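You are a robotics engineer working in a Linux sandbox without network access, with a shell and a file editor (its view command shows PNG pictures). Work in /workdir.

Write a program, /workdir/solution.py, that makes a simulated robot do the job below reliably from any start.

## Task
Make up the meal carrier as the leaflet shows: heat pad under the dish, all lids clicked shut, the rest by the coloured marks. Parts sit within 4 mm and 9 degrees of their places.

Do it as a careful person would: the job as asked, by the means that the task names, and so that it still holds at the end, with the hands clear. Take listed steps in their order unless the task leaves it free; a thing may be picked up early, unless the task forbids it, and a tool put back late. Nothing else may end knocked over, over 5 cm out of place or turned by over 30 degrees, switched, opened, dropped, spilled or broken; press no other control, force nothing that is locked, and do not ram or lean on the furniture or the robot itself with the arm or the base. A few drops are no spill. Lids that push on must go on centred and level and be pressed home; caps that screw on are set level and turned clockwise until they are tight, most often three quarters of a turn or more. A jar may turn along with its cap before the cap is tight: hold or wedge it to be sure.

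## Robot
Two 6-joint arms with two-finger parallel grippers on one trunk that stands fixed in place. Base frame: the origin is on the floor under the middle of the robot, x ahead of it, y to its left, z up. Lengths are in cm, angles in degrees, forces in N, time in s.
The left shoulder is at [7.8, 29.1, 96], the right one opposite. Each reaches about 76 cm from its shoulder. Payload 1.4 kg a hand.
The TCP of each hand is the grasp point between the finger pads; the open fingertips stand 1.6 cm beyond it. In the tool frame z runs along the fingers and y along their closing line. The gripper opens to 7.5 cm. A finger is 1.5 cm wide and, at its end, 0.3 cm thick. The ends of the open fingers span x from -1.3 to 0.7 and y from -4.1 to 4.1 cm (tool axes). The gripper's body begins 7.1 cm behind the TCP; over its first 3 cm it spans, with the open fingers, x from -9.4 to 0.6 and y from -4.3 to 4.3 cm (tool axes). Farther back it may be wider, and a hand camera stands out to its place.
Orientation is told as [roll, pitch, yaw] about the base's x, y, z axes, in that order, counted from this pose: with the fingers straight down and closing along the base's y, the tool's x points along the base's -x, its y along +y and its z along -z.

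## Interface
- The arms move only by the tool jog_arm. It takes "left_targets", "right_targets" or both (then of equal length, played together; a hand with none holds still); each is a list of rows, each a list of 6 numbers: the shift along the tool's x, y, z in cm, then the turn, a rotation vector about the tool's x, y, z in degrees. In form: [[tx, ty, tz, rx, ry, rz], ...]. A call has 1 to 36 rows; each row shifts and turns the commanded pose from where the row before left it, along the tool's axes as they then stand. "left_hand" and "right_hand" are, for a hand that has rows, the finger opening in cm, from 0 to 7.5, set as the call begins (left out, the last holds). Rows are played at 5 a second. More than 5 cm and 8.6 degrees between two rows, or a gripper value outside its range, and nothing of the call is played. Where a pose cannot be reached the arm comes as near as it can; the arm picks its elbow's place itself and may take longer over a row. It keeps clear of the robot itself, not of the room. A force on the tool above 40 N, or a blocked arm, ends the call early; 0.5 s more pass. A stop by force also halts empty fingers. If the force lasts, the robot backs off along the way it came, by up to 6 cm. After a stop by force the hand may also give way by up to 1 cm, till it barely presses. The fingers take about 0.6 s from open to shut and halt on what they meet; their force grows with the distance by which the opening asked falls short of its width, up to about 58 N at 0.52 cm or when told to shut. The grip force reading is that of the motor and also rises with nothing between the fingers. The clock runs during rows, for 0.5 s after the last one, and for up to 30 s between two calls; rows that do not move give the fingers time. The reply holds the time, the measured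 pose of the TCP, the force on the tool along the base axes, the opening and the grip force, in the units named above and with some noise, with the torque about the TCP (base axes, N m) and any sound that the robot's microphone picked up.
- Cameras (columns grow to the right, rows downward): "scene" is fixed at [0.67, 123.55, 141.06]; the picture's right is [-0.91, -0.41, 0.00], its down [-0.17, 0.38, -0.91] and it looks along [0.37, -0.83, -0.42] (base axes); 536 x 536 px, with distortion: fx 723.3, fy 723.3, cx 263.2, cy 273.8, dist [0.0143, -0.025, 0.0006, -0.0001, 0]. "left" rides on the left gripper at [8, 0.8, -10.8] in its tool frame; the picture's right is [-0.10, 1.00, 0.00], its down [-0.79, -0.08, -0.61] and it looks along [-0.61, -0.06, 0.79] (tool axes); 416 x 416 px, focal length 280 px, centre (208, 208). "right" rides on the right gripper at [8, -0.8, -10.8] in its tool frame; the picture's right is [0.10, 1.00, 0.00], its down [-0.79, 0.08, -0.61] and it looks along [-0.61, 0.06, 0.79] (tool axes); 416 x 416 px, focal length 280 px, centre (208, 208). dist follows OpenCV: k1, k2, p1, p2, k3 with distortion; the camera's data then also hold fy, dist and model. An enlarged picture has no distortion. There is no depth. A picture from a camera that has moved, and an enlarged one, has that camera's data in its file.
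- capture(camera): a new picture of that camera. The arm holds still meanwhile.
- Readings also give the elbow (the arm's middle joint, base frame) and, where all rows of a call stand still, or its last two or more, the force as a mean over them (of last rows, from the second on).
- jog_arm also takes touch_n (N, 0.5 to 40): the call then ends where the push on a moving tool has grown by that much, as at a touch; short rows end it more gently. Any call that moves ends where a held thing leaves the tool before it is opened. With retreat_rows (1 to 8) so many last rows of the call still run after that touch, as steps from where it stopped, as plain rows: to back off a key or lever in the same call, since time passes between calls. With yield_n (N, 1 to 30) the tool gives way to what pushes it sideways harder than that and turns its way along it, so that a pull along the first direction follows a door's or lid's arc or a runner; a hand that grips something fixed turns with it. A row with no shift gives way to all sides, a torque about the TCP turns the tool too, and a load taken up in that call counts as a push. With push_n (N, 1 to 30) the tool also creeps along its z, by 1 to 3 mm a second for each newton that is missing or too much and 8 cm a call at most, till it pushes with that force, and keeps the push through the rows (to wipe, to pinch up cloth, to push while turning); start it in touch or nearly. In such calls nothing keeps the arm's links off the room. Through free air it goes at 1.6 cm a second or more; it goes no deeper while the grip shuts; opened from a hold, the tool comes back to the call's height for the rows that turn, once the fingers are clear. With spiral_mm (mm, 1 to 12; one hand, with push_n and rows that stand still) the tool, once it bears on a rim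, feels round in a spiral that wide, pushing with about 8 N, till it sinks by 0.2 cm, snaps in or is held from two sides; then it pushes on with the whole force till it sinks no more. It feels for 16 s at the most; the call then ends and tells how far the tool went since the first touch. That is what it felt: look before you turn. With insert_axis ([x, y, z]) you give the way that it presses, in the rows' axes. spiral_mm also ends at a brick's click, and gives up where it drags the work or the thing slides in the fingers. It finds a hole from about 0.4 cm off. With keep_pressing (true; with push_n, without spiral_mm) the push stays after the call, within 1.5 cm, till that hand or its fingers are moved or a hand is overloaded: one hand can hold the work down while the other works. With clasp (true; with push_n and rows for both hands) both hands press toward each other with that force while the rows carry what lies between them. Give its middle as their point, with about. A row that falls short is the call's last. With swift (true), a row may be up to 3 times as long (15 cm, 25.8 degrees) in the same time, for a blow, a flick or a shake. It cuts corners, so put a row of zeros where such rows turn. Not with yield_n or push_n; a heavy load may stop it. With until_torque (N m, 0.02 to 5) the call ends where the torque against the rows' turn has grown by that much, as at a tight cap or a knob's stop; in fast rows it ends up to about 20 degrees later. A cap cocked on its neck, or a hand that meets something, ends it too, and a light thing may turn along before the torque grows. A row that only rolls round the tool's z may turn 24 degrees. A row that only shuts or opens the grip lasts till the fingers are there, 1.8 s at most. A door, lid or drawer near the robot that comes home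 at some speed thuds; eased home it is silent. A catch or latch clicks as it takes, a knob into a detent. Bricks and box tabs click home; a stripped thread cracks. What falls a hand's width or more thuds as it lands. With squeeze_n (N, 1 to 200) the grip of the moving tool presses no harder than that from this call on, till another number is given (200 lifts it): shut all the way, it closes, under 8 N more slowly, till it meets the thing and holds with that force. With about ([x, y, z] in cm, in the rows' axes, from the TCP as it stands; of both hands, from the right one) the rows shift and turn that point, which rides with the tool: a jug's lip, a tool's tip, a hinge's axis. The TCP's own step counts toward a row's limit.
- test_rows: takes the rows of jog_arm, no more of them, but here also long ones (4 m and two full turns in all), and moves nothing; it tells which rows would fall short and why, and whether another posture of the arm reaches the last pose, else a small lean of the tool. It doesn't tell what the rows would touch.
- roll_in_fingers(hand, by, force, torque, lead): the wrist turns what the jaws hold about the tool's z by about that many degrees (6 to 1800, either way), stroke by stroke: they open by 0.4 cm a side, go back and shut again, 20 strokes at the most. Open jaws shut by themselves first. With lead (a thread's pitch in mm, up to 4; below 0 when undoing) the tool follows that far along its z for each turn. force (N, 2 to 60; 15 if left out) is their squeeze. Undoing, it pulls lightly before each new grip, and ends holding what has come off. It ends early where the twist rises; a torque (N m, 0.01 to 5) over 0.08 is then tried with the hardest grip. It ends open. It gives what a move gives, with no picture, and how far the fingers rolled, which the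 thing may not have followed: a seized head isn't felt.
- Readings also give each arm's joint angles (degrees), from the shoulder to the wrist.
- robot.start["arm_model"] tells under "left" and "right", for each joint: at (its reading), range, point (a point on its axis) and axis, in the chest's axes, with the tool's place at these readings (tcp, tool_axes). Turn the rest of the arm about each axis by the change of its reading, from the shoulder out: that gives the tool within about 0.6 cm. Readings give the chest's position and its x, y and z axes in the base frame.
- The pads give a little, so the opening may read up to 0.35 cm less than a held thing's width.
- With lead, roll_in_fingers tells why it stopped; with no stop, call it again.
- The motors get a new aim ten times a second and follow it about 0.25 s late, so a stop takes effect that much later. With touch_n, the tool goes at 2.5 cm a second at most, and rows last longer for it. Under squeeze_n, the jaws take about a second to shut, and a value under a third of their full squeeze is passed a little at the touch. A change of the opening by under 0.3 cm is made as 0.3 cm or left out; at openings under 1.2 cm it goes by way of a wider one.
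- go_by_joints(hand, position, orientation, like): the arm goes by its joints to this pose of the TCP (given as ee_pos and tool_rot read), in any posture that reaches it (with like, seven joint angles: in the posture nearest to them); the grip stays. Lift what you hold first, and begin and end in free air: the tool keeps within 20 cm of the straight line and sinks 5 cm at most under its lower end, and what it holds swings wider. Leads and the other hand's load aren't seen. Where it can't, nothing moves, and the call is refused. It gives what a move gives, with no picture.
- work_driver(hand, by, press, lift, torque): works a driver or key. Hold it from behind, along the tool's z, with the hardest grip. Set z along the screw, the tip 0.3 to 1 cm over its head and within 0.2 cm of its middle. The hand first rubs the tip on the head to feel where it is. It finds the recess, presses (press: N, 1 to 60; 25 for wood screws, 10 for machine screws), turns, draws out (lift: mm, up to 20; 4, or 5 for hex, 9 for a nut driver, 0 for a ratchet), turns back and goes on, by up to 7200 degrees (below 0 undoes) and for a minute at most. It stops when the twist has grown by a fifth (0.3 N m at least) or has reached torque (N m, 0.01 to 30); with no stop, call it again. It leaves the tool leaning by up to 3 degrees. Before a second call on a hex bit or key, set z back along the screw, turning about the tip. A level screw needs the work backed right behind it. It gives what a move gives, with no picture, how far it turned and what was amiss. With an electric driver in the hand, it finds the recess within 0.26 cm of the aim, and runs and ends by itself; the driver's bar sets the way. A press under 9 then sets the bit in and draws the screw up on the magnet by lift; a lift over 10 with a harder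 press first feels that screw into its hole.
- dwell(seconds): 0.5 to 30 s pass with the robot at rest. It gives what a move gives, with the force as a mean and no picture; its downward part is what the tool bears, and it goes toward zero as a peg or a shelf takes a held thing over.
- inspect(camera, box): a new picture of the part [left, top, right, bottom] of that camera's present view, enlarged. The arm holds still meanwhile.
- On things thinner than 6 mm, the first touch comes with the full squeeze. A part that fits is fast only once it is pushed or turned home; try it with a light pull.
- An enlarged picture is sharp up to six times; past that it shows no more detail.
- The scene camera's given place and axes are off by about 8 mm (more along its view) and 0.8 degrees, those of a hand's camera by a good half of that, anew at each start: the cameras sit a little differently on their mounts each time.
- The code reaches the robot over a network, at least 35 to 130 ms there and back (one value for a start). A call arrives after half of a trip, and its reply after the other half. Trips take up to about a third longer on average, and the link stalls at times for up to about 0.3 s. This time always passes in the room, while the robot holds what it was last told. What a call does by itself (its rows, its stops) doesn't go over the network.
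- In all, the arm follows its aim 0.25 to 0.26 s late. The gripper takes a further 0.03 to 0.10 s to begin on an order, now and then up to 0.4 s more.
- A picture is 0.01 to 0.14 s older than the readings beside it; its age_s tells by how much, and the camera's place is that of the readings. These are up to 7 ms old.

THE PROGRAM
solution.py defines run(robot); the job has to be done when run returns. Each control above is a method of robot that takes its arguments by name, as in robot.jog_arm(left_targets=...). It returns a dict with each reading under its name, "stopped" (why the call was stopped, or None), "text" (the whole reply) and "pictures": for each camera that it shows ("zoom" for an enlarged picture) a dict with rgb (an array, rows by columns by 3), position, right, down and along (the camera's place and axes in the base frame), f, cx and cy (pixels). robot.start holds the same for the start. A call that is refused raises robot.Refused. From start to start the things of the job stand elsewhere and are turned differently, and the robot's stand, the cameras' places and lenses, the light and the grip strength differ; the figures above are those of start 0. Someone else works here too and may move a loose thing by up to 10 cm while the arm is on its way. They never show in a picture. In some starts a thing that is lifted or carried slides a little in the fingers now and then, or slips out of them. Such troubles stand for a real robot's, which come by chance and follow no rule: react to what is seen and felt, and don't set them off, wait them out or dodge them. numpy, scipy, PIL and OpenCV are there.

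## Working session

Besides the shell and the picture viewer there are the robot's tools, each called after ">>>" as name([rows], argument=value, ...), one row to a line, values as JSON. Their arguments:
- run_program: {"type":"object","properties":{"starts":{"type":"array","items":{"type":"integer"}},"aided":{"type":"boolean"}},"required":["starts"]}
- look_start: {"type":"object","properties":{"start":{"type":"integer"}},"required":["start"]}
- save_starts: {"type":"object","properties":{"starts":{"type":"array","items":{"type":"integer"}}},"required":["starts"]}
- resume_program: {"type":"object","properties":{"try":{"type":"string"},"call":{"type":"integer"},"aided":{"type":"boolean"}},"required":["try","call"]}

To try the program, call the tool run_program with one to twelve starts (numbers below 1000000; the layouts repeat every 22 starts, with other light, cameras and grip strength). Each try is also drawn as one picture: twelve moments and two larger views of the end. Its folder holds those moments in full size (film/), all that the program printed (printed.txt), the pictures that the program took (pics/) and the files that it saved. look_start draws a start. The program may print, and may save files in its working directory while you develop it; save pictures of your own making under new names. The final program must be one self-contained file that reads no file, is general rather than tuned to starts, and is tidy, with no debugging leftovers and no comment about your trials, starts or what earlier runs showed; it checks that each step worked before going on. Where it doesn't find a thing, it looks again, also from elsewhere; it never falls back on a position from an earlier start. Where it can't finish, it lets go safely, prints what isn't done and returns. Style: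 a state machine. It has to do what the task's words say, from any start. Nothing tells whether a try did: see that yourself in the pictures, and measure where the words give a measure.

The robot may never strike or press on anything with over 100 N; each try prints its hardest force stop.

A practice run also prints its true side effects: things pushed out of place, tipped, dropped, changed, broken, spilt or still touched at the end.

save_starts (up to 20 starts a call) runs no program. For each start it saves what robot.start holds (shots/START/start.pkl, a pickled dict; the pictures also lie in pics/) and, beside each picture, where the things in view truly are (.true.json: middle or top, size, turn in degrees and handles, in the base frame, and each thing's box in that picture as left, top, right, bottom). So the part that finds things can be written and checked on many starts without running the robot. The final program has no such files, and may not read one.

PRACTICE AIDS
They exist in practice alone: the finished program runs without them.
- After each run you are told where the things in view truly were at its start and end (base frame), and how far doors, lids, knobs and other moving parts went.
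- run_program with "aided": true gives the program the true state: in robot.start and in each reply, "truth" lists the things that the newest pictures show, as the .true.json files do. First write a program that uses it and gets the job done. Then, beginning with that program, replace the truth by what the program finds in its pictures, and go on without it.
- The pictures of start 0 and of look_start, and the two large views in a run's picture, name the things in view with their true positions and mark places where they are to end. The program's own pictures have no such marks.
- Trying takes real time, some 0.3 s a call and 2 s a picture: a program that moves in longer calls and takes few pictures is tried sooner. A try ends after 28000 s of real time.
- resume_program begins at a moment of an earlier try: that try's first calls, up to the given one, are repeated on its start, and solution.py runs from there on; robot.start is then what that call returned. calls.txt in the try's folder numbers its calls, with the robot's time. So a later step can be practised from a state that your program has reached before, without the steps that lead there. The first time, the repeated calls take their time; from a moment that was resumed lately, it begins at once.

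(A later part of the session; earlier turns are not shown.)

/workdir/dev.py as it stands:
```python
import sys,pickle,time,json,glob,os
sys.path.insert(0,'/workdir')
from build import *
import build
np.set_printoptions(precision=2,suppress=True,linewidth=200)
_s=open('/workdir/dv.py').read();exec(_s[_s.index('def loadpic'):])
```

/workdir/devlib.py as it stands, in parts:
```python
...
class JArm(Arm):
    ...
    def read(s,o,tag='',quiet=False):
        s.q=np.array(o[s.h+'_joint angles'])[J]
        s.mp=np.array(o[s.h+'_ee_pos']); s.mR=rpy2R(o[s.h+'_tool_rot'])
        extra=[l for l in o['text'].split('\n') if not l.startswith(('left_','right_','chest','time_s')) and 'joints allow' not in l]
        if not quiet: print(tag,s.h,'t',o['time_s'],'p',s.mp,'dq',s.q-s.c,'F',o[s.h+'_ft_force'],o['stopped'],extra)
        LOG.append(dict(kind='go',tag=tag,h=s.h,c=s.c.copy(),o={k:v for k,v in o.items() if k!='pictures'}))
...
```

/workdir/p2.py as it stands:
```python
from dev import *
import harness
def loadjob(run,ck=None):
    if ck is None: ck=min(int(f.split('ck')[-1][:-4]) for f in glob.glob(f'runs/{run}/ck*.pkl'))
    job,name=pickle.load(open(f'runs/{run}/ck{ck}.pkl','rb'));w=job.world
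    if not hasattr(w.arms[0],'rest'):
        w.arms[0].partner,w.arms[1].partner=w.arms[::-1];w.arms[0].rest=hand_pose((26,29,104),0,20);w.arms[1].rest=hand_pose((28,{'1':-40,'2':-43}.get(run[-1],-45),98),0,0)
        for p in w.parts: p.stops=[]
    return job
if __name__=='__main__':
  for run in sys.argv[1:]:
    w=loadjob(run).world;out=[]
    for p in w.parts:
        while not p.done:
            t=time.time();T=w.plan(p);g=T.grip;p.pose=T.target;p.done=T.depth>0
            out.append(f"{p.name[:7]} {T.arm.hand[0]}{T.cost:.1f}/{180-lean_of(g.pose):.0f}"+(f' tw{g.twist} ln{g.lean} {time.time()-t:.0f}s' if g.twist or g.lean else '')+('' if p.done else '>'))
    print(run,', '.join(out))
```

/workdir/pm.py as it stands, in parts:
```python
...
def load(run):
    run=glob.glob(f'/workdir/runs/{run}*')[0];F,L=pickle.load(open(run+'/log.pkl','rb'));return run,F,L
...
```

```bash
cd /workdir; cat > q1.py <<'E'
from p2 import *
run=sys.argv[1];cks=sorted(int(f.split('ck')[-1][:-4]) for f in glob.glob(f'runs/{run}/ck*.pkl'))
for c in cks:
    if int(sys.argv[2])<=c<=int(sys.argv[3]):
        job,name=pickle.load(open(f'runs/{run}/ck{c}.pkl','rb'));a=job.arm
        print(c,name,a.hand[0],'q',a.q.round(1),'lag',a.sliding[0].round(1),a.sliding[1].astype(int),'sag',a.sag.round(1),'fr',a.friction.round(1))
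E
python3 q1.py 025_start22 436 476; cat > q2.py <<'E'
import re,glob,sys,collections,numpy as np
R=collections.defaultdict(list)
for run in glob.glob(f'runs/{sys.argv[1]}*'):
    L=open(run+'/log.txt').read().split('\n');fresh=False
    for l in L:
        m=re.match(r'== (.*) try \d+ (\w+) .*depth (\S+)',l)
        if m: key=(m.group(1),m.group(2),float(m.group(3))>0)
        if re.match(r'\[.*\] carry',l): fresh=True
        m=re.match(r'   settle (\d+) calls \[(.*?)\]',l)
        if m and fresh: v=list(map(float,m.group(2).split()));R[key].append((round(-v[2],1),int(m.group(1))));fresh=False
for k,v in R.items(): print(k,' '.join(f'{a}/{b}' for a,b in v))
E
python3 q2.py 025
```

```text
436 check r q [23.4 52.9 50.6 40.5 -3.8  4.1] lag [-0.1 -3.2  0.1  0.8  0.   0. ] [ 0 -1 -1  1  0  0] sag [-0.1 -0.7  0.2 -0.5  0.1 -0. ] fr [0.4 2.3 0.9 1.4 1.  0.8]
438 approach r q [23.4 52.7 51.1 40.2 -3.8  4.2] lag [-0.1 -3.2  0.1  0.8  0.   0. ] [ 0 -1 -1  1  0  0] sag [-0.1 -0.7  0.2 -0.5  0.1 -0. ] fr [0.4 2.3 0.9 1.4 1.  0.8]
440 grasp r q [ -3.   11.3 143.5 -12.4 -18.4  21.6] lag [-0.4 -1.7  0.6 -1.  -1.   0.8] [-1 -1  1 -1 -1  1] sag [-0.   0.3 -0.2  0.2  0.   0. ] fr [0.4 2.2 0.9 1.3 1.  0.8]
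449 lift r q [ -2.4  18.3 144.1 -17.9 -20.2  23.4] lag [ 0.3  1.7  0.8 -0.7 -0.7  0.7] [ 1  1  1 -1 -1  1] sag [-0.1 -0.1 -0.2  0.4  0.2 -0. ] fr [0.4 2.1 0.9 1.3 1.  0.8]
451 carry r q [ -2.4  11.9 142.9 -10.8 -20.3  23.4] lag [ 0.2 -1.6 -1.1  1.7  0.4 -0. ] [ 0 -1 -1  1  0  0] sag [-0.1  0.4 -0.2  0.4  0.2 -0. ] fr [0.4 2.  0.9 1.3 1.  0.8]
453 aim r q [ 33.   66.   40.3  36.7 -10.3  10.8] lag [ 0.3 -0.1  2.2 -1.8  0.7 -0.5] [ 1  0  1 -1  1 -1] sag [-0.   0.4  1.  -0.4 -0.2  0.3] fr [0.4 2.  1.  1.3 0.9 0.8]
467 insert r q [32.7 72.  25.  46.9 -9.6 12.7] lag [-0.3 -2.1  1.5  0.   1.1  0.3] [ 0  0 -1  1  1  0] sag [-0.   0.4  0.9 -0.6  0.1  0.3] fr [0.4 2.  1.  1.2 1.  0.8]
471 press r q [ 32.7  75.2  21.5  47.9 -10.2  13.1] lag [-0.2 -1.4  1.8  2.2  1.6  1.1] [ 0 -1  1  1  1  1] sag [-0.   0.4  0.9 -0.6  0.1  0.3] fr [0.4 2.  1.  1.2 1.  0.8]
474 release r q [ 32.7  81.3   9.7  53.8 -10.7  13. ] lag [-0.2 -1.4  1.8  2.2  1.6  1.1] [ 0 -1  1  1  1  1] sag [-0.   0.4  0.9 -0.6  0.1  0.3] fr [0.4 2.  1.  1.2 1.  0.8]
476 check r q [ 32.6  73.6  27.   49.4 -10.7  13. ] lag [-0.1  0.1 -2.   2.3  0.2 -0. ] [ 0  0 -1  1  0  0] sag [-0.1 -0.1 -0.6  0.8  0.2 -0. ] fr [0.4 2.  1.1 1.3 1.  0.8]
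('heat pad', 'left', True) 2.4/1 2.1/1 2.2/1 1.5/9 2.6/1 1.4/1
('dish', 'left', True) 0.9/2 1.4/3 1.5/3 2.0/10 0.9/2 1.4/3 1.0/5
('dish lid', 'left', True) 1.5/1 1.9/6 2.5/2 1.8/3 1.6/5 1.8/9 1.7/1 1.5/3 1.6/3 1.8/2 1.6/5 1.6/4 1.2/7
('cup', 'right', True) 1.8/2 2.3/3 1.8/7 3.4/5 2.3/10 1.4/7
('custard pot', 'right', True) 1.6/1 1.0/4 1.9/6
('pea pot', 'right', False) 1.8/1 1.6/1 1.4/1 1.5/1 1.5/1 1.8/1
('pea pot', 'left', True) 2.2/2 1.4/3 1.7/5 1.2/1 1.7/3 1.5/10
('soup pot', 'right', False) 1.8/1 1.8/1 1.8/1 1.6/1 1.8/6
('soup pot', 'left', True) 1.6/6 1.9/3 1.5/2 2.0/3 1.1/3 2.2/8
('cup lid', 'right', True) 2.0/3 2.8/4 1.4/9 2.4/2 1.3/4 2.0/3
('snap lid', 'right', True) 1.1/3 1.5/9 2.1/4 1.0/5 2.1/6 1.5/3 -0.3/12
('snap lid', 'left', True) 2.5/3 2.0/3 1.6/5 1.8/4 3.0/5 1.2/9 1.9/3 2.1/9 1.8/5 1.9/4 1.9/2 1.5/2
('straw', 'right', True) 1.7/3 1.6/6 1.3/7 1.7/3 1.8/1 1.4/1 1.2/7 1.6/5
('jam', 'right', True) 2.0/4 1.7/5 1.8/1 2.1/6 1.7/3
('butter', 'right', True) 1.8/1 1.6/1 1.9/1 1.9/2 1.6/6
('roll', 'left', True) 2.0/4 2.4/5 2.4/2 2.1/1 2.5/3 2.4/1 2.5/2 2.5/2 1.6/1
('peg', 'right', True) 1.8/2 2.0/6 1.6/4 2.2/2 2.3/2
('pepper', 'right', True) 2.1/2 1.6/5 1.7/9 1.7/4 1.8/4
('salt', 'right', True) 1.7/6 1.8/4 1.5/3 1.6/10 1.7/5
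('spoon', 'left', True) 1.6/8 1.6/7 1.6/1 1.7/2 1.8/4
('fork', 'left', True) 1.6/2 1.5/1 1.8/4 1.7/2 1.6/9
('custard pot', 'left', True) 2.3/2 2.0/4 2.4/3 2.4/4
('snap lid', 'right', False) 1.0/2
```

```bash
cd /workdir; cat > q3.py <<'E'
from p2 import *
D=[]
for run in sorted(glob.glob('runs/025*')):
    last=None
    for c in sorted(int(f.split('ck')[-1][:-4]) for f in glob.glob(f'{run}/ck*.pkl')):
        job,name=pickle.load(open(f'{run}/ck{c}.pkl','rb'));a=job.arm
        if a is None or name not in('grasp','carry','aim','check'): continue
        D.append((run[5:],a.hand,name,job.part.name,a.q,a.sliding[0],a.sliding[1],a.kin.straight))
pickle.dump(D,open('q3.pkl','wb'))
E
python3 q3.py; cat > q4.py <<'E'
import pickle,numpy as np
np.set_printoptions(precision=2,suppress=True,linewidth=200)
D=pickle.load(open('q3.pkl','rb'))
for j in (1,2,3):
  for run in sorted({d[0] for d in D})[:4]:
    for hand in('left','right'):
        S=[d for d in D if d[0]==run and d[1]==hand and d[6][j]!=0]
        q=np.array([d[4] for d in S]);y=np.array([d[5][j] for d in S]);w=np.array([d[6][j] for d in S])
        up,fo,ha=np.sin(np.radians(np.cumsum(q[:,1:4],1)-[0,S[0][7],0])).T
        g={1:up-.7,2:fo-.9,3:ha-.4}[j];o=np.ones(len(y))
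        out=[]
        for A in (np.c_[o,w],np.c_[o,w,g,g*w],np.c_[o,w,up-.7,(up-.7)*w]):
            c=np.linalg.lstsq(A,y,rcond=None)[0];out.append(f'{c} {np.std(y-A@c):.2f}')
        print(j,run[4:],hand[0],len(y),*out,sep=' | ')
E
python3 q4.py; python3 - <<'E'
import pm,numpy as np
run,F,L=pm.load('025_start22')
for n,k,kw,rep in L:
    if 452<=n<=470 and k=='jog_arm': print(n,len(kw['right_targets']),rep['right_joint angles'],rep['right_ee_pos'],rep['right_ft_force'])
E
```

```text
1 | start22 | l | 35 | [-0.4   1.83] 0.33 | [-0.42  1.81  0.6   0.53] 0.31 | [-0.42  1.81  0.6   0.53] 0.31
1 | start22 | r | 23 | [-0.51  1.86] 0.43 | [-0.64  1.91 -1.47  0.26] 0.32 | [-0.64  1.91 -1.47  0.26] 0.32
1 | start4 | l | 54 | [-0.46  1.77] 0.36 | [-0.46  1.78 -0.09  1.41] 0.28 | [-0.46  1.78 -0.09  1.41] 0.28
1 | start4 | r | 35 | [-0.19  2.1 ] 0.33 | [-0.18  2.11  0.74  0.7 ] 0.30 | [-0.18  2.11  0.74  0.7 ] 0.30
1 | start5 | l | 55 | [-0.59  1.84] 0.40 | [-0.59  1.84  0.01  1.  ] 0.36 | [-0.59  1.84  0.01  1.  ] 0.36
1 | start5 | r | 38 | [-0.47  1.95] 0.37 | [-0.53  2.01 -0.87  0.92] 0.25 | [-0.53  2.01 -0.87  0.92] 0.25
1 | start6 | l | 40 | [-0.12  1.86] 0.43 | [-0.14  1.86  0.71  0.46] 0.42 | [-0.14  1.86  0.71  0.46] 0.42
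1 | start6 | r | 50 | [-0.27  1.81] 0.42 | [-0.28  1.83 -0.11  1.15] 0.37 | [-0.28  1.83 -0.11  1.15] 0.37
2 | start22 | l | 40 | [-0.25  1.13] 0.47 | [-0.4   1.2   1.69 -0.81] 0.46 | [-0.26  1.14  0.02 -0.24] 0.47
2 | start22 | r | 26 | [0.01 1.23] 0.53 | [-0.03  1.2   1.63  1.03] 0.49 | [0.05 1.26 0.82 0.71] 0.48
2 | start4 | l | 56 | [-0.15  0.94] 0.47 | [-0.11  1.11 -0.64 -3.  ] 0.46 | [-0.16  0.93 -0.18 -0.94] 0.45
2 | start4 | r | 38 | [-0.75  0.88] 0.61 | [-0.57  0.81 -3.32  1.42] 0.57 | [-0.76  0.9  -1.18  0.31] 0.58
2 | start5 | l | 56 | [-0.21  0.93] 0.59 | [-0.1   1.04 -2.01 -1.97] 0.59 | [-0.24  0.91 -0.41 -1.01] 0.58
2 | start5 | r | 42 | [0.14 1.01] 0.51 | [ 0.09  1.03  1.16 -0.39] 0.50 | [ 0.17  0.99  0.85 -0.55] 0.47
2 | start6 | l | 44 | [-1.05  1.  ] 0.68 | [-0.96  1.05 -1.33 -0.72] 0.68 | [-1.02  0.99 -0.65  0.15] 0.68
2 | start6 | r | 52 | [-0.1   1.09] 0.46 | [-0.11  1.09  0.11 -0.04] 0.46 | [-0.1   1.09 -0.09  0.03] 0.46
3 | start22 | l | 38 | [-0.33  1.26] 0.35 | [-0.47  1.43 -0.53  0.68] 0.32 | [-0.37  1.22  0.83  0.47] 0.33
3 | start22 | r | 26 | [-0.25  1.5 ] 0.48 | [-0.31  1.5   0.75  0.07] 0.48 | [-0.3   1.56 -0.73  0.98] 0.42
3 | start4 | l | 56 | [-0.11  1.37] 0.33 | [-0.17  1.39 -0.42  0.09] 0.31 | [-0.09  1.35  0.47 -0.74] 0.30
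3 | start4 | r | 38 | [0.19 1.47] 0.47 | [0.12 1.38 0.51 0.67] 0.46 | [ 0.2   1.45  1.19 -0.46] 0.43
3 | start5 | l | 56 | [-0.09  1.07] 0.35 | [-0.14  1.11 -0.44  0.41] 0.34 | [-0.09  1.06  0.18 -0.28] 0.35
3 | start5 | r | 41 | [-0.25  1.46] 0.34 | [-0.38  1.41  1.75  0.62] 0.29 | [-0.26  1.46 -0.19  0.  ] 0.34
3 | start6 | l | 44 | [0.27 1.16] 0.51 | [ 0.25  1.2  -0.19  0.38] 0.50 | [0.22 1.12 1.08 0.36] 0.48
3 | start6 | r | 52 | [-0.39  1.38] 0.32 | [-0.41  1.34  0.18  0.5 ] 0.31 | [-0.4   1.38  0.11  0.47] 0.31
452 36 [33.1, 66.0, 0.0, 40.5, 36.6, 100.1, 10.8] [59.3, 2.2, 83.8] [-1.2, -1.5, 0.7]
453 1 [33.2, 66.0, 0.0, 40.3, 36.7, 100.3, 10.8] [59.3, 2.26, 83.9] [-1.2, -1.9, -3.1]
456 6 [32.7, 65.9, 0.0, 40.4, 37.2, 100.2, 11.7] [59.33, 1.77, 83.83] [9.2, 7.2, 1.3]
457 7 [32.7, 66.2, 0.0, 37.1, 38.8, 99.9, 11.7] [59.83, 2.18, 85.34] [-2.9, -1.3, 1.5]
458 4 [32.7, 68.6, 0.0, 34.4, 40.0, 99.7, 11.7] [59.86, 2.27, 84.21] [-1.6, -1.4, 0.1]
459 4 [32.7, 68.6, 0.0, 33.2, 41.6, 99.7, 12.3] [59.74, 2.2, 84.65] [3.6, 3.8, 1.6]
460 4 [32.6, 68.9, 0.0, 32.5, 42.0, 99.4, 12.3] [59.72, 2.27, 84.76] [-10.7, -6.3, -0.4]
461 4 [32.7, 69.0, 0.0, 31.5, 42.7, 99.7, 12.2] [59.84, 2.29, 85.18] [-3.3, -1.1, 1.0]
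462 4 [32.7, 69.9, 0.0, 31.1, 43.0, 99.4, 12.3] [59.67, 2.26, 84.37] [-6.3, -3.9, -1.1]
463 4 [32.7, 70.1, 0.0, 29.2, 44.3, 99.6, 12.3] [59.77, 2.34, 85.05] [-10.6, -7.4, -0.4]
464 4 [32.7, 70.4, 0.0, 28.4, 44.9, 99.6, 12.3] [59.75, 2.31, 85.13] [-11.7, -8.6, -1.3]
465 4 [32.6, 71.3, 0.0, 27.1, 45.9, 99.6, 12.5] [59.71, 2.22, 84.85] [-6.8, -4.9, -0.7]
466 4 [32.6, 71.6, 0.0, 25.7, 46.8, 99.6, 12.5] [59.77, 2.26, 85.24] [-12.4, -8.1, -0.8]
467 4 [32.6, 72.0, 0.0, 25.0, 46.9, 99.6, 12.7] [59.88, 2.34, 85.25] [-12.8, -8.5, 0.3]
468 6 [32.6, 76.2, 0.0, 19.1, 48.4, 99.9, 12.7] [60.32, 2.49, 84.17] [-4.0, -1.5, 1.0]
469 8 [32.6, 77.5, 0.0, 16.9, 48.3, 100.4, 12.6] [60.81, 2.6, 84.14] [-5.8, -2.0, 2.1]
470 6 [32.6, 76.9, 0.0, 18.9, 46.7, 100.7, 12.6] [60.9, 2.62, 83.83] [3.9, 2.5, 2.4]
```

```bash
cd /workdir && ls && wc -l src/*.py && cat harness.py && cat src/a_head.py src/b_shapes.py
```

```text
__pycache__
ba.py
build.py
c1.py
dev.py
devlib.py
dv.py
e.py
ed.py
err1.py
err2.py
err3.py
err4.py
err5.py
f1.pkl
f1.py
f2.py
f3.py
f4.py
f5.py
f6.py
f7.py
f8.py
harness.py
id1.py
id2.py
jl.py
k1.py
k2.py
kin.py
lg.py
m1.pkl
m1.py
m2.pkl
m2.py
m3.py
m4.py
meas.py
mf.py
mk.py
mont.py
p1.py
p2.py
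pics
pm.py
q1.py
q2.py
q3.pkl
q3.py
q4.py
r0.py
r1.py
r2.py
r3.py
r4.py
r5.py
runs
s1.py
shots
solution.py
src
src_v1
src_v2
start0
stub.py
t1.py
t2.py
t3.py
t4.py
t5.py
t6.py
tab.py
tx.py
v005b.pkl
vis0.py
z1.py
z2.py
   73 src/a_head.py
  328 src/b_shapes.py
  291 src/c_vision.py
   87 src/d_kin.py
  144 src/e_joints.py
  192 src/f_arm.py
  129 src/g_plan.py
  259 src/h_world.py
  308 src/i_job.py
 1811 total
import sys,pickle,time,os,traceback,re,json
sys.path.insert(0,'/workdir')
import build
from build import *
np.set_printoptions(precision=2,suppress=True,linewidth=200)
class Proxy:
    def __init__(s,r,n=0): s.r=r;s.n=n;s.start=r.start;s.Refused=r.Refused;s.log=[];s.t=0
    def __getattr__(s,k):
        f=getattr(s.r,k)
        def g(**kw):
            s.n+=1;rep=f(**kw);s.t=rep.get('time_s',s.t)
            for p in rep.get('pictures',{}).values(): p['call']=s.n
            s.log.append((s.n,k,kw,{a:b for a,b in rep.items() if a!='pictures'}))
            if k not in('capture','inspect'):
                extra=[l for l in rep['text'].split('\n') if not re.match(r'(left_|right_|time_s|chest |left joints|right joints)',l) and l.strip()]
                if rep.get('stopped') or extra: print('   !',s.n,rep.get('stopped'),extra)
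            return rep
        return g
FITS=[];P=None
_vi=View.__init__
def vi(s,picture,pose,balance): _vi(s,picture,pose,balance);s.call=picture.get('call');s.balance=balance;s.pic=picture
View.__init__=vi
_fi=Fit.__init__
def fi(s,thing,guess,cov,views,others=(),*a,**k):
    _fi(s,thing,guess,cov,views,others,*a,**k)
    if not QUIET[0]: note(s,thing,guess,views,others)
def locate(thing,guess,cov,views,others):
    old=QUIET[0];QUIET[0]=True;s=_lo(thing,guess,cov,views,others);QUIET[0]=old
    if not old: note(s,thing,guess,views,others)
    return s
_lo=build.locate;build.locate=locate
def note(s,thing,guess,views,others):
    for v in views:
        FITS.append(dict(call=v.call,name=thing.name,pose=s.pose,guess=guess,view=v.pose,hits=s.hits,count=s.count,balance=v.balance,free=np.packbits(v.free>.5),others=[(o.name,o.pose) for o in others if o is not thing]))
        if not os.path.exists(f'v{v.call}.pkl'): pickle.dump(dict(v.pic,rgb=cv2.imencode('.png',v.pic['rgb'])[1]),open(f'v{v.call}.pkl','wb'))
    if thing.name=='carrier' and (s.count<40 or s.quality>.7 and np.abs(difference(s.pose,guess)[:3]).max()<.2): return
    v=views[0] if views else None
    print(f'   fit@{v.call if v else 0} {thing.name} {s.hits}/{s.count} d',difference(s.pose,guess),'' if thing.name=='carrier' else f'at {s.pose[:3,3]} lean {lean_of(s.pose):.1f}')
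Fit.__init__=fi
QUIET=[False]
def quiet(cls,name):
    f=getattr(cls,name)
    def g(*a,**k):
        old=QUIET[0];QUIET[0]=True
        try: return f(*a,**k)
        finally: QUIET[0]=old
    setattr(cls,name,g)
quiet(World,'claim');quiet(World,'confirm');quiet(World,'calibrate')
_se=Arm.settle
def se(s,carried,goal,tol,*a,**k):
    n=P.n;m0=difference(goal,s.tool@carried);r=_se(s,carried,goal,tol,*a,**k);m=difference(goal,s.tool@carried);print(f'   settle {P.n-n} calls',m0[:3],'->',np.r_[m[:2]+m[2]*s.slant(carried)[0][:2],m[2:]]);return r
Arm.settle=se
_ri=Arm.rise
def ri(s,h,*a,**k):
    t=s.tool;r=_ri(s,h,*a,**k);print(f'   rise {h:.2f} ->',difference(s.tool@TIP,t@TIP)[:3],'F',s.force.round(0),'w',s.width);return r
Arm.rise=ri
_cr=Arm.creep
def cr(s,carried,goal,*a,**k):
    t=s.tool@carried;r=_cr(s,carried,goal,*a,**k);print(f'   creep from',difference(t,goal)[:3],'to',difference(s.tool@carried,goal)[:3],'z %.2f'%(s.tool@carried)[2,3],'F',s.force.round(0));return r
Arm.creep=cr
def save(job,name):
    for a in job.world.arms+[job.world.side]: a.robot=None
    rb=getattr(job,'robot',None);job.robot=None
    pickle.dump((job,name),open(f'ck{P.n}.pkl','wb'));job.robot=rb
    for a in job.world.arms+[job.world.side]: a.robot=P
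def go(robot,resume=None,stop=None,prepare=None):
    global P
    t0=time.time();real=sys.stdout;sys.stdout=open('log.txt','w')
    if isinstance(resume,list):
        def off(c):
            j=pickle.load(open(f'/workdir/runs/{c[0]}/ck{c[1]}.pkl','rb'))[0]
            if 'left_ee_pos' not in robot.start: return 0
            return sum(np.abs(a.kin.forward(a.motors)[:3,3]-robot.start[a.hand+'_ee_pos']).sum() for a in j.world.arms)
        resume=min(resume,key=off)
    if resume:
        job,name=pickle.load(open(f'/workdir/runs/{resume[0]}/ck{resume[1]}.pkl','rb'));P=Proxy(robot,resume[1]);job.robot=P
        for a in job.world.arms+[job.world.side]: a.robot=P
        fresh=make_parts(job.world.carrier)
        for t,q in [(job.world.carrier,make_carrier())]+[(t,make_tray()) for t in job.world.trays]+[(p.stand,q.stand) for p,q in zip(job.world.parts,fresh) if p.stand]:
            vars(t).update({k:v for k,v in vars(q).items() if k!='pose'})
        for p,q in zip(job.world.parts,fresh):
            for k,v in vars(q).items():
                if k not in('pose','done','tries','host','stand','snapped','last_place','stops') or not hasattr(p,k): setattr(p,k,v)
        state=getattr(job,name)
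        for k,v in dict(surveyed=True,reviews=0,source=None).items(): vars(job).setdefault(k,v)
    else: P=Proxy(robot);job=Job(P);state=job.survey
    if prepare: state=prepare(job,state) or state
    try:
        while state:
            name=state.__name__
            if name!='survey': save(job,name)
            if stop and stop(job,name): break
            if name!='choose': print(f'[{P.n} t={P.t:.0f} r={time.time()-t0:.0f}] {name} {job.part.name if job.part else ""}',flush=True)
            try: state=state()
            except Interrupted as e: print('   INTERRUPTED',e);state=job.recover
            if name=='choose' and state and state.__name__=='approach':
                T=job.transfer;g=T.grip;print(f'== {job.part.name} try {job.part.tries} {T.arm.hand} cost {T.cost:.2f} tilt {180-lean_of(g.pose):.0f} twist {g.twist} lean {g.lean} depth {T.depth:.1f} sag',T.arm.sag,T.arm.friction)
    except Exception as e:
        if isinstance(e,Unfinished): print('UNFINISHED',e)
        else: traceback.print_exc(file=sys.stdout)
    finally:
        pickle.dump((FITS,P.log),open('log.pkl','wb'));end=f'END {P.n} {P.t} {time.time()-t0:.0f} tries {"".join(str(p.tries) for p in job.world.parts)} not done {sum(not p.done for p in job.world.parts)}'
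        print(end);sys.stdout.close();sys.stdout=real;print(end,[l.strip()[:150] for l in open('log.txt') if l.startswith('UNFIN') or 'Error' in l])
"""Makes up the meal carrier as its leaflet shows.

Lengths are in cm and angles in degrees. Poses are 4 x 4 matrices. The world
frame is the carrier's: origin in the middle of its top, x away from the robot,
y to the left, z up.
"""
import contextlib
import copy
import itertools
import math
from functools import cached_property, lru_cache

import cv2
import numpy as np
from scipy.ndimage import gaussian_filter1d
from scipy.spatial.transform import Rotation


# ---------------------------------------------------------------- poses

def shift(x=0.0, y=0.0, z=0.0):
    pose = np.eye(4)
    pose[:3, 3] = x, y, z
    return pose


def turn(axis, degrees):
    i, j = {"x": (1, 2), "y": (2, 0), "z": (0, 1)}[axis]
    cos, sin = math.cos(math.radians(degrees)), math.sin(math.radians(degrees))
    pose = np.eye(4)
    pose[i, i], pose[i, j], pose[j, i], pose[j, j] = cos, -sin, sin, cos
    return pose


def inverse(pose):
    result = np.eye(4)
    result[:3, :3] = pose[:3, :3].T
    result[:3, 3] = -pose[:3, :3].T @ pose[:3, 3]
    return result


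def apply(pose, points):
    return np.asarray(points, float) @ pose[:3, :3].T + pose[:3, 3]


def nudged(pose, step):
    """The pose shifted by step[:3] and turned about its own origin by step[3:], in outer axes."""
    result = pose.copy()
    result[:3, :3] = cv2.Rodrigues(np.radians(np.asarray(step[3:], float)))[0] @ pose[:3, :3]
    result[:3, 3] += step[:3]
    return result


def difference(goal, pose):
    """The step for which nudged(pose, step) is the goal."""
    rotation = Rotation.from_matrix(goal[:3, :3] @ pose[:3, :3].T)
    return np.r_[goal[:3, 3] - pose[:3, 3], rotation.as_rotvec(degrees=True)]


def yaw_of(pose):
    return math.degrees(math.atan2(pose[1, 0], pose[0, 0]))


def lean_of(pose):
    return math.degrees(math.acos(min(1.0, pose[2, 2])))


def upright(pose, height):
    return shift(pose[0, 3], pose[1, 3], height) @ turn("z", yaw_of(pose))


FINGERS_DOWN = turn("y", 180)


# ---------------------------------------------------------------- shapes

def outline(half_x, half_y, radius, per_corner=12):
    """Points round a rounded rectangle, anticlockwise."""
    angle = (np.arange(4)[:, None] + np.linspace(0, 1, per_corner + 1)).ravel() * np.pi / 2
    corner = np.repeat([[1, 1], [-1, 1], [-1, -1], [1, -1]], per_corner + 1, axis=0)
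    return corner * [half_x - radius, half_y - radius] + radius * np.c_[np.cos(angle), np.sin(angle)]


def sample_loop(corners, spacing):
    """Evenly spaced points along a closed polygon, and its direction at each."""
    steps = np.roll(corners, -1, axis=0) - corners
    lengths = np.linalg.norm(steps, axis=1) + 1e-9
    ends = np.cumsum(lengths)
    count = int(np.clip(ends[-1] / spacing, 20, 110))
    along = (np.arange(count) + 0.5) * ends[-1] / count
    i = np.searchsorted(ends, along)
    directions = steps[i] / lengths[i, None]
    return corners[i] + directions * (along - ends[i] + lengths[i])[:, None], directions


class Solid:
    """A convex stack of rounded rectangles, each given as height, half sizes and corner radius."""

    def __init__(self, colour, layers, at=(0, 0), hollows=()):
        self.colour, self.at, self.hollows = colour, np.array(at, float), hollows
        self.probes = np.linspace(0, 1, 96 if len(hollows) == 1 else 32) ** 1.5
        self.layers = np.array(layers, float)
        self.corners = np.vstack([np.c_[outline(a, b, r) + at, np.full(52, z)] for z, a, b, r in layers])
        self.low, self.high = self.layers[0, 0], self.layers[-1, 0]
        _, self.half_x, self.half_y, self.radius = self.layers[np.argmax(self.layers[:, 1])]
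        self.middle = np.r_[self.at, (self.low + self.high) / 2]
        self.bound = np.linalg.norm(self.corners - self.middle, axis=1).max()

    def distance(self, points):
        local = np.abs(points - self.middle)
        x, y = local[..., 0] - self.half_x + self.radius, local[..., 1] - self.half_y + self.radius
        side = np.hypot(np.maximum(x, 0), np.maximum(y, 0)) + np.minimum(np.maximum(x, y), 0) - self.radius
        end = local[..., 2] - (self.high - self.low) / 2
        result = np.hypot(np.maximum(side, 0), np.maximum(end, 0)) + np.minimum(np.maximum(side, end), 0)
        for hollow in self.hollows:
            result = np.maximum(result, -hollow.distance(points))
        return result

    def hides(self, points, eye, margin):
        rays = eye - points
        lengths = np.linalg.norm(rays, axis=1)
        rays = rays / lengths[:, None]
        nearest = np.sum((self.middle - points) * rays, axis=1)
        close = np.linalg.norm(points + rays * nearest[:, None] - self.middle, axis=1) < self.bound + margin
        first = np.clip(nearest - self.bound, 0.25, lengths)[close]
        last = np.clip(nearest + self.bound, 0.25, lengths)[close]
        along = first[:, None] + (last - first)[:, None] * self.probes
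        result = np.zeros(len(points), bool)
        result[close] = self.distance(points[close, None] + rays[close, None] * along[..., None]).min(axis=1) < margin
        return result


def disc(colour, radius, low, high, bevel=0.0, at=(0, 0)):
    top = radius - bevel
    layers = [(low, radius, radius, radius), (high - bevel, radius, radius, radius), (high, top, top, top)]
    return Solid(colour, layers if bevel else layers[:2], at)


def cone(colour, bottom, top, low, high):
    return Solid(colour, [(low, bottom, bottom, bottom), (high, top, top, top)])


def block(colour, half_x, half_y, radius, low, high, rounding=0.0, at=(0, 0), hollows=()):
    layers = []
    for angle in np.radians([-90, -60, -30, 0, 0, 30, 60, 90] if rounding else [-90, 90]):
        lower = len(layers) < (4 if rounding else 1)
        inset = rounding * (1 - math.cos(angle))
        height = (low + rounding if lower else high - rounding) + rounding * math.sin(angle)
        layers.append((height, half_x - inset, half_y - inset, max(radius - inset, 0.01)))
    return Solid(colour, layers, at, hollows)


class Loaf(Solid):
    """A solid that is rounded all over, and widest at a quarter of its height."""

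    def __init__(self, colour, half_x, half_y, height):
        super().__init__(colour, [(0, half_x, half_y, half_y), (height, half_x, half_y, half_y)])
        around, up = np.meshgrid(np.radians(np.arange(0, 360, 9)), np.radians(np.arange(-85, 86, 10)))
        x, y, z = (np.sign(wave) * np.abs(wave) ** power
                   for wave, power in ((np.cos(around), 0.76), (np.sin(around), 0.76), (np.sin(up), 0.57)))
        girth = np.cos(up) ** 0.57
        z = height / 4 * (1 + z * np.where(z > 0, 2.85, 1))
        self.corners = np.c_[(half_x * girth * x).ravel(), (half_y * girth * y).ravel(), z.ravel()]


class Basin(Solid):
    """The dish: rounded below, with thin walls round its filling."""

    def __init__(self):
        layers = [*block(None, 4.25, 5.75, 0.75, 0, 9, 0.3).layers[:4], (4.55, 4.25, 5.75, 0.75)]
        super().__init__(WHITE, layers, hollows=[block(None, 3.99, 5.49, 0.5, 2.5, 9)])


class Line:
    """A level closed line on a thing, with the colours within and without where they are known.
    Of some lines only the side toward the eye (1) or the one away from it (-1) shows."""

    def __init__(self, half_x, half_y, radius, height, at=(0, 0), within=None, without=None, side=0):
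        corners = np.c_[outline(half_x, half_y, radius) + at, np.full(52, height)]
        self.points, self.directions = sample_loop(corners, 0.35)
        self.change = np.zeros(3) if within is None else np.subtract(without, within)
        self.side = side

    def facing(self, eye):
        return self.side * np.cross(eye - self.points, self.directions)[:, 2] >= 0


def ring(radius, height, at=(0, 0), within=None, without=None, side=0):
    return Line(radius, radius, radius, height, at, within, without, side)


class Thing:
    """Solids and lines with a pose. It looks the same after a turn by its period; 0 stands for round."""

    def __init__(self, name, solids, lines=(), period=0, tint=None):
        self.name, self.solids, self.lines, self.period = name, solids, list(lines), period
        self.height = max([solid.high for solid in solids], default=0)
        self.bound = max([np.linalg.norm(solid.corners, axis=1).max() for solid in solids], default=0)
        self.tint = tint or (solids[0] if solids else None)
        self.colours = [self.tint.colour] if self.tint and self.tint.colour else []
        self.pose = None

    def distance(self, points):
        local = apply(inverse(self.pose), points)
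        return np.min([solid.distance(local) for solid in self.solids], axis=0)

    def belongings(self):
        """The things that it may stick in."""
        return []


class Hold:
    """A way to take a part: how wide it is there, where the fingertips meet it, the hand's yaws on it,
    and how far along the part they may go when the place itself is out of reach."""

    def __init__(self, width, height, at=(0, 0), yaws=None, slide=0):
        self.width, self.height, self.at, self.yaws, self.slide = width, height, at, yaws, slide


class Part(Thing):
    """A thing to be put in. Its seat is a pose on its host, and it goes in by `depth` to get there,
    the last `entry` of that with little room."""

    def __init__(self, name, solids, lines, holds, squeeze, period=0, tint=None):
        super().__init__(name, solids, lines, period, tint)
        self.holds, self.squeeze = holds, squeeze
        self.host = self.seat = self.depth = self.entry = self.stand = self.last_place = None
        self.snaps = self.snapped = self.done = False
        self.tries, self.stops = 0, []

    def belongings(self):
        return [self.host, self.stand]

    def lose(self):
        self.last_place, self.pose, self.done = self.pose[:2, 3], None, False

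    def in_seat(self):
        middle = shift(z=self.height / 2)
        miss = inverse(self.host.pose @ self.seat @ middle) @ self.pose @ middle
        yaw = math.remainder(yaw_of(miss), self.period) if self.period else 0
        return math.hypot(*miss[:2, 3]) < 0.35 and abs(miss[2, 3]) < 0.3 and max(lean_of(miss), abs(yaw)) < 6

    def on(self, host, seat, depth, snaps=False):
        self.host, self.seat, self.depth, self.entry, self.snaps = host, seat, depth, depth, snaps
        return self

    def into(self, carrier, pocket=None, raised=0.0, yaw=0):
        _, at, *_, depth = {**ROUND_POCKETS, **OBLONG_POCKETS}[pocket or self.name]
        return self.on(carrier, shift(*at, raised - depth) @ turn("z", yaw), depth - raised)


GREY, DARK, WHITE = (118, 121, 130), (45, 46, 50), (215, 208, 199)
ORANGE, GREEN, YELLOW, TEAL = (200, 112, 42), (58, 135, 72), (195, 162, 42), (56, 135, 140)
GOLD, PURPLE, BROWN, PINK = (205, 178, 65), (132, 85, 155), (95, 60, 38), (205, 146, 157)
RED, BLUE, CRUST, PASTA = (185, 55, 50), (45, 88, 170), (165, 112, 55), (170, 132, 50)

# Round pockets: colour of the mark, place, radius of the hole, radii of the mark, depth.
ROUND_POCKETS = {
    "soup pot": (ORANGE, (8.8, 13.5), 2.6, 2.6, 3.1, 2.2),
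    "pea pot": (GREEN, (8.8, 5.3), 2.6, 2.6, 3.1, 2.2),
    "custard pot": (YELLOW, (8.8, -2.9), 2.6, 2.6, 3.1, 2.2),
    "cup": (TEAL, (8.8, -12.5), 2.6, 2.6, 3.1, 2.6),
    "butter": (GOLD, (1.8, -8.2), 1.9, 1.9, 2.3, 0.8),
    "jam": (PURPLE, (-3.8, -8.2), 1.9, 1.9, 2.3, 0.8),
    "salt": (WHITE, (3.0, -14.8), 1.2, 1.2, 1.6, 1.6),
    "pepper": (BROWN, (-0.8, -14.8), 1.2, 1.2, 1.6, 1.6),
    "peg": (PINK, (-4.8, -14.8), 0.45, 0.9, 1.3, 1.6),
}
# Oblong pockets: colour of the stripe on the floor, place, half sizes, depth.
OBLONG_POCKETS = {
    "dish": (None, (-1.0, 10.3), 4.4, 5.9, 3.0),
    "roll": (None, (-1.0, -0.7), 4.45, 2.7, 1.2),
    "fork": (RED, (-9.7, 8.8), 1.5, 8.1, 0.8),
    "spoon": (BLUE, (-9.7, -8.8), 1.5, 8.1, 0.8),
}
TABLE, TRAY_FLOOR = -3.6, -3.2


def make_carrier():
    hollows, lines = [], []
    for colour, at, hole, inner, outer, depth in ROUND_POCKETS.values():
        hollows.append(disc(None, hole, -depth, 5, at=at))
        lines += [ring(outer, 0, at, colour, GREY), ring(inner, 0, at, DARK if hole == inner else GREY, colour)]
    for stripe, at, half_x, half_y, depth in OBLONG_POCKETS.values():
        hollows.append(block(None, half_x, half_y, 0.3, -depth, 5, at=at))
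        lines.append(Line(half_x, half_y, 0.3, 0, at, DARK, GREY))
        if stripe:
            lines.append(Line(0.4, 7.5, 0.01, 0.03 - depth, at, stripe, GREY))
    x, y = OBLONG_POCKETS["dish"][1]
    ribs = [block(None, 0.17, 5.15, 0.01, -3, -2.6, at=(x + side, y)) for side in (-2.93, 2.93)]
    carrier = Thing("carrier", [block(None, 13, 18, 1.5, TABLE, 0, hollows=hollows)] + ribs, lines)
    carrier.pose = np.eye(4)
    return carrier


def make_leaflet():
    """The room that is kept free for the leaflet, which leans back behind the carrier."""
    leaflet = Thing("leaflet", [block(WHITE, 2, 21.5, 0.01, 0, 30, at=(2, 0))])
    leaflet.pose = shift(17.6, 0, TABLE) @ turn("y", 17)
    return leaflet


def make_tray():
    body = block(None, 15.55, 12.5, 1.0, 0, 1.0, hollows=[block(None, 15.2, 12.15, 0.7, TRAY_FLOOR - TABLE, 5)])
    return Thing("tray", [body], [Line(15.5, 12.45, 1.0, 1.0), Line(15.2, 12.15, 0.7, 0.8)], 180)


def make_pot(name, colour, height, inner, grip_height, filling=None):
    level = height - 0.5 if filling else 1
    body = Solid(colour, [(z, radius, radius, radius) for z, radius in ((0, 2.23), (0.23, 2.47), (height, 2.46))],
                 hollows=[disc(None, inner, level, 99)])
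    pot = Part(name, [body], [ring(inner, height, side=1)], [Hold(5, grip_height)], 14, tint=disc(colour, 2.4, 0, height))
    if filling:
        pot.lines.append(ring(inner, level, within=filling, without=np.multiply(colour, 0.5), side=-1))
        pot.colours.append(filling)
    return pot


def make_portion(name, colour):
    return Part(name, [cone(colour, 1.75, 1.8, 0.7, 1.9), cone(WHITE, 1.7, 1.75, 0, 0.7)], [ring(1.8, 1.9)],
                [Hold(3.6, 1.0)], 10)


def make_shaker(name, colour):
    return Part(name, [disc(colour, 1.06, 0, 3.55), disc(WHITE, 1.1, 3.55, 4.5, 0.3)], [ring(0.8, 4.5)],
                [Hold(2.2, 2.3)], 20)


def make_cutlery(name, colour):
    solids = [block(colour, 4.65, 1.2, 0.55, 0, 2, 0.53, at=(-3.1, 0)), block(None, 3.1, 1.3, 1.0, 0.6, 1.4, at=(4.7, 0))]
    return Part(name, solids, [], [Hold(2.4, 0.95, (-2.3, 0), (0, 180))], 30, 360)


def make_parts(carrier):
    """The parts in the order of the leaflet."""
    pad = Part("heat pad", [block(RED, 2.5, 5.4, 0.53, 0, 1.6, 0.5)], [], [Hold(5, 0.5, yaws=(90,), slide=2.5)], 35, 180)
    pad.into(carrier, "dish").entry = 0.4
    walls = [Hold(0.26, 3.0, (4.12, 0), (-90, 90)), Hold(0.26, 3.0, (0, 5.62), (0, 180))]
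    dish = Part("dish", [Basin()], [Line(3.99, 5.49, 0.5, 4.55, (0, 0), PASTA, WHITE, 1),
                                    Line(3.99, 5.49, 0.5, 2.5, (0, 0), PASTA, WHITE)],
                walls, 40, 180, block(PASTA, 3, 4.2, 1, 2.6, 3.4))
    dish.into(carrier, raised=pad.height)
    cover = Part("dish lid", [block(BLUE, 4.62, 6.11, 1.0, 0, 1.16, 0.45), block(WHITE, 0.6, 2.4, 0.1, 1.16, 2.83)],
                 [Line(0.6, 2.4, 0.1, 2.83)], [Hold(1.2, 1.4, yaws=(90,))], 40, 180)
    cover.on(dish, shift(z=dish.height - 0.68), 0.68, True)
    cup = make_pot("cup", TEAL, 8, 2.2, 5.0).into(carrier)
    pots = [make_pot(name, ROUND_POCKETS[name][0], 5, 2.3, 2.7, filling).into(carrier) for name, filling in
            (("custard pot", (215, 200, 130)), ("pea pot", (120, 170, 75)), ("soup pot", (215, 140, 65)))]
    spout = Part("cup lid", [disc(TEAL, 2.9, 0, 1.14), disc(WHITE, 1.0, 1.14, 2.33)],
                 [ring(2.9, 1.14), ring(1.0, 2.33), ring(0.58, 2.33, side=1)], [Hold(5.8, 0.2)], 30)
    spout.on(cup, shift(z=cup.height - 0.75), 0.75, True)
    lids = [Part("snap lid", [disc(WHITE, 2.95, 0, 1.1, 0.12)], [ring(2.9, 1.05)], [Hold(5.9, 0.2)], 30)
            .on(pot, shift(z=pot.height - 0.7), 0.7, True) for pot in pots]
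    bands = [ring(0.4, 1.6 * number + height, (0, 0), *colours) for number in range(8)
             for height, colours in ((0.75, (RED, WHITE)), (1.45, (WHITE, RED)))]
    straw = Part("straw", [disc(WHITE, 0.4, 0, 13.5)], bands, [Hold(0.8, 10.2)], 8, tint=disc(None, 0.4, 0, 13.5))
    straw.on(spout, shift(z=-6.8), 9.13)
    straw.stand = Thing("holder", [disc(WHITE, 1.1, 0, 3.5)], [ring(1.1, 3.5)])
    roll = Part("roll", [Loaf(CRUST, 4.25, 2.5, 4)], [], [Hold(5, 1.4, yaws=(0,))], 3, 180).into(carrier)
    peg = Part("peg", [disc(PINK, 0.88, 1.6, 3.4, 0.1), disc(PINK, 0.4, 0, 1.6)], [], [Hold(1.8, 1.9)], 25).into(carrier)
    peg.stand = Thing("holder", [disc(WHITE, 1.1, -0.2, 1.6)])
    return [pad, dish, cover, cup, *pots, spout, *lids, straw,
            make_portion("jam", PURPLE).into(carrier), make_portion("butter", GOLD).into(carrier), roll,
            peg, make_shaker("pepper", BROWN).into(carrier), make_shaker("salt", WHITE).into(carrier),
            make_cutlery("spoon", BLUE).into(carrier, yaw=-90), make_cutlery("fork", RED).into(carrier, yaw=-90)]


# The outline that a hand's camera sees of a finger, y counted from its pad.
FINGER_OUTLINE = np.array([[0.76, 2.1, -4.7], [0.66, 0.73, -1.15], [0.66, 0.24, 1.59],
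                           [0.54, 0.02, 1.62], [-0.63, -0.04, 1.4], [-4.37, 0.17, -2.8]])
# Cuts across a finger: z, from x to x, thickness.
FINGER_CUTS = np.array([[1.6, -0.7, 0.66, 0.28], [-1.15, -3.0, 0.7, 0.75], [-4.7, -6.1, 0.8, 2.15], [-6.9, -9.9, 0.8, 2.5]])
OPEN = 7.5


def finger_pieces(width):
    """The corners of convex pieces that cover both fingers and their rail, in the tool frame."""
    pieces = [np.array([(x, y, z) for x in (-9.9, 0.9) for y in (-6.5, 6.5) for z in (-6.8, -9)])]
    for side in (1, -1):
        for cuts in zip(FINGER_CUTS, FINGER_CUTS[1:]):
            pieces.append(np.array([(x, side * (width / 2 + y), z) for z, back, front, thick in cuts
                                    for x in (back, front) for y in (0, thick)]))
    return pieces


# The corners of the gripper's body and of its camera's bracket.
HAND_PIECES = [np.array([(x, y, z) for x in xs for y in (-half, half) for z in zs])
               for xs, half, zs in (((-8.6, 0), 4, (-9, -26)), ((0, 11), 2, (-10.5, -14.5)))]


def make_fingers():
    lines = []
    for side in (1, -1):
        corners = (FINGER_OUTLINE + (0, OPEN / 2, 0)) * (1, side, 1)
        for start, end, count in zip(corners, corners[1:], (24, 20, 3, 3, 24)):
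            line = ring(1, 0, within=DARK, without=GREY)
            line.points = np.linspace(start, end, count + 4)[2:-2]
            line.directions = np.tile(side * (end - start) / np.linalg.norm(end - start), (count, 1))
            lines.append(line)
    return Thing("fingers", [], lines)
```

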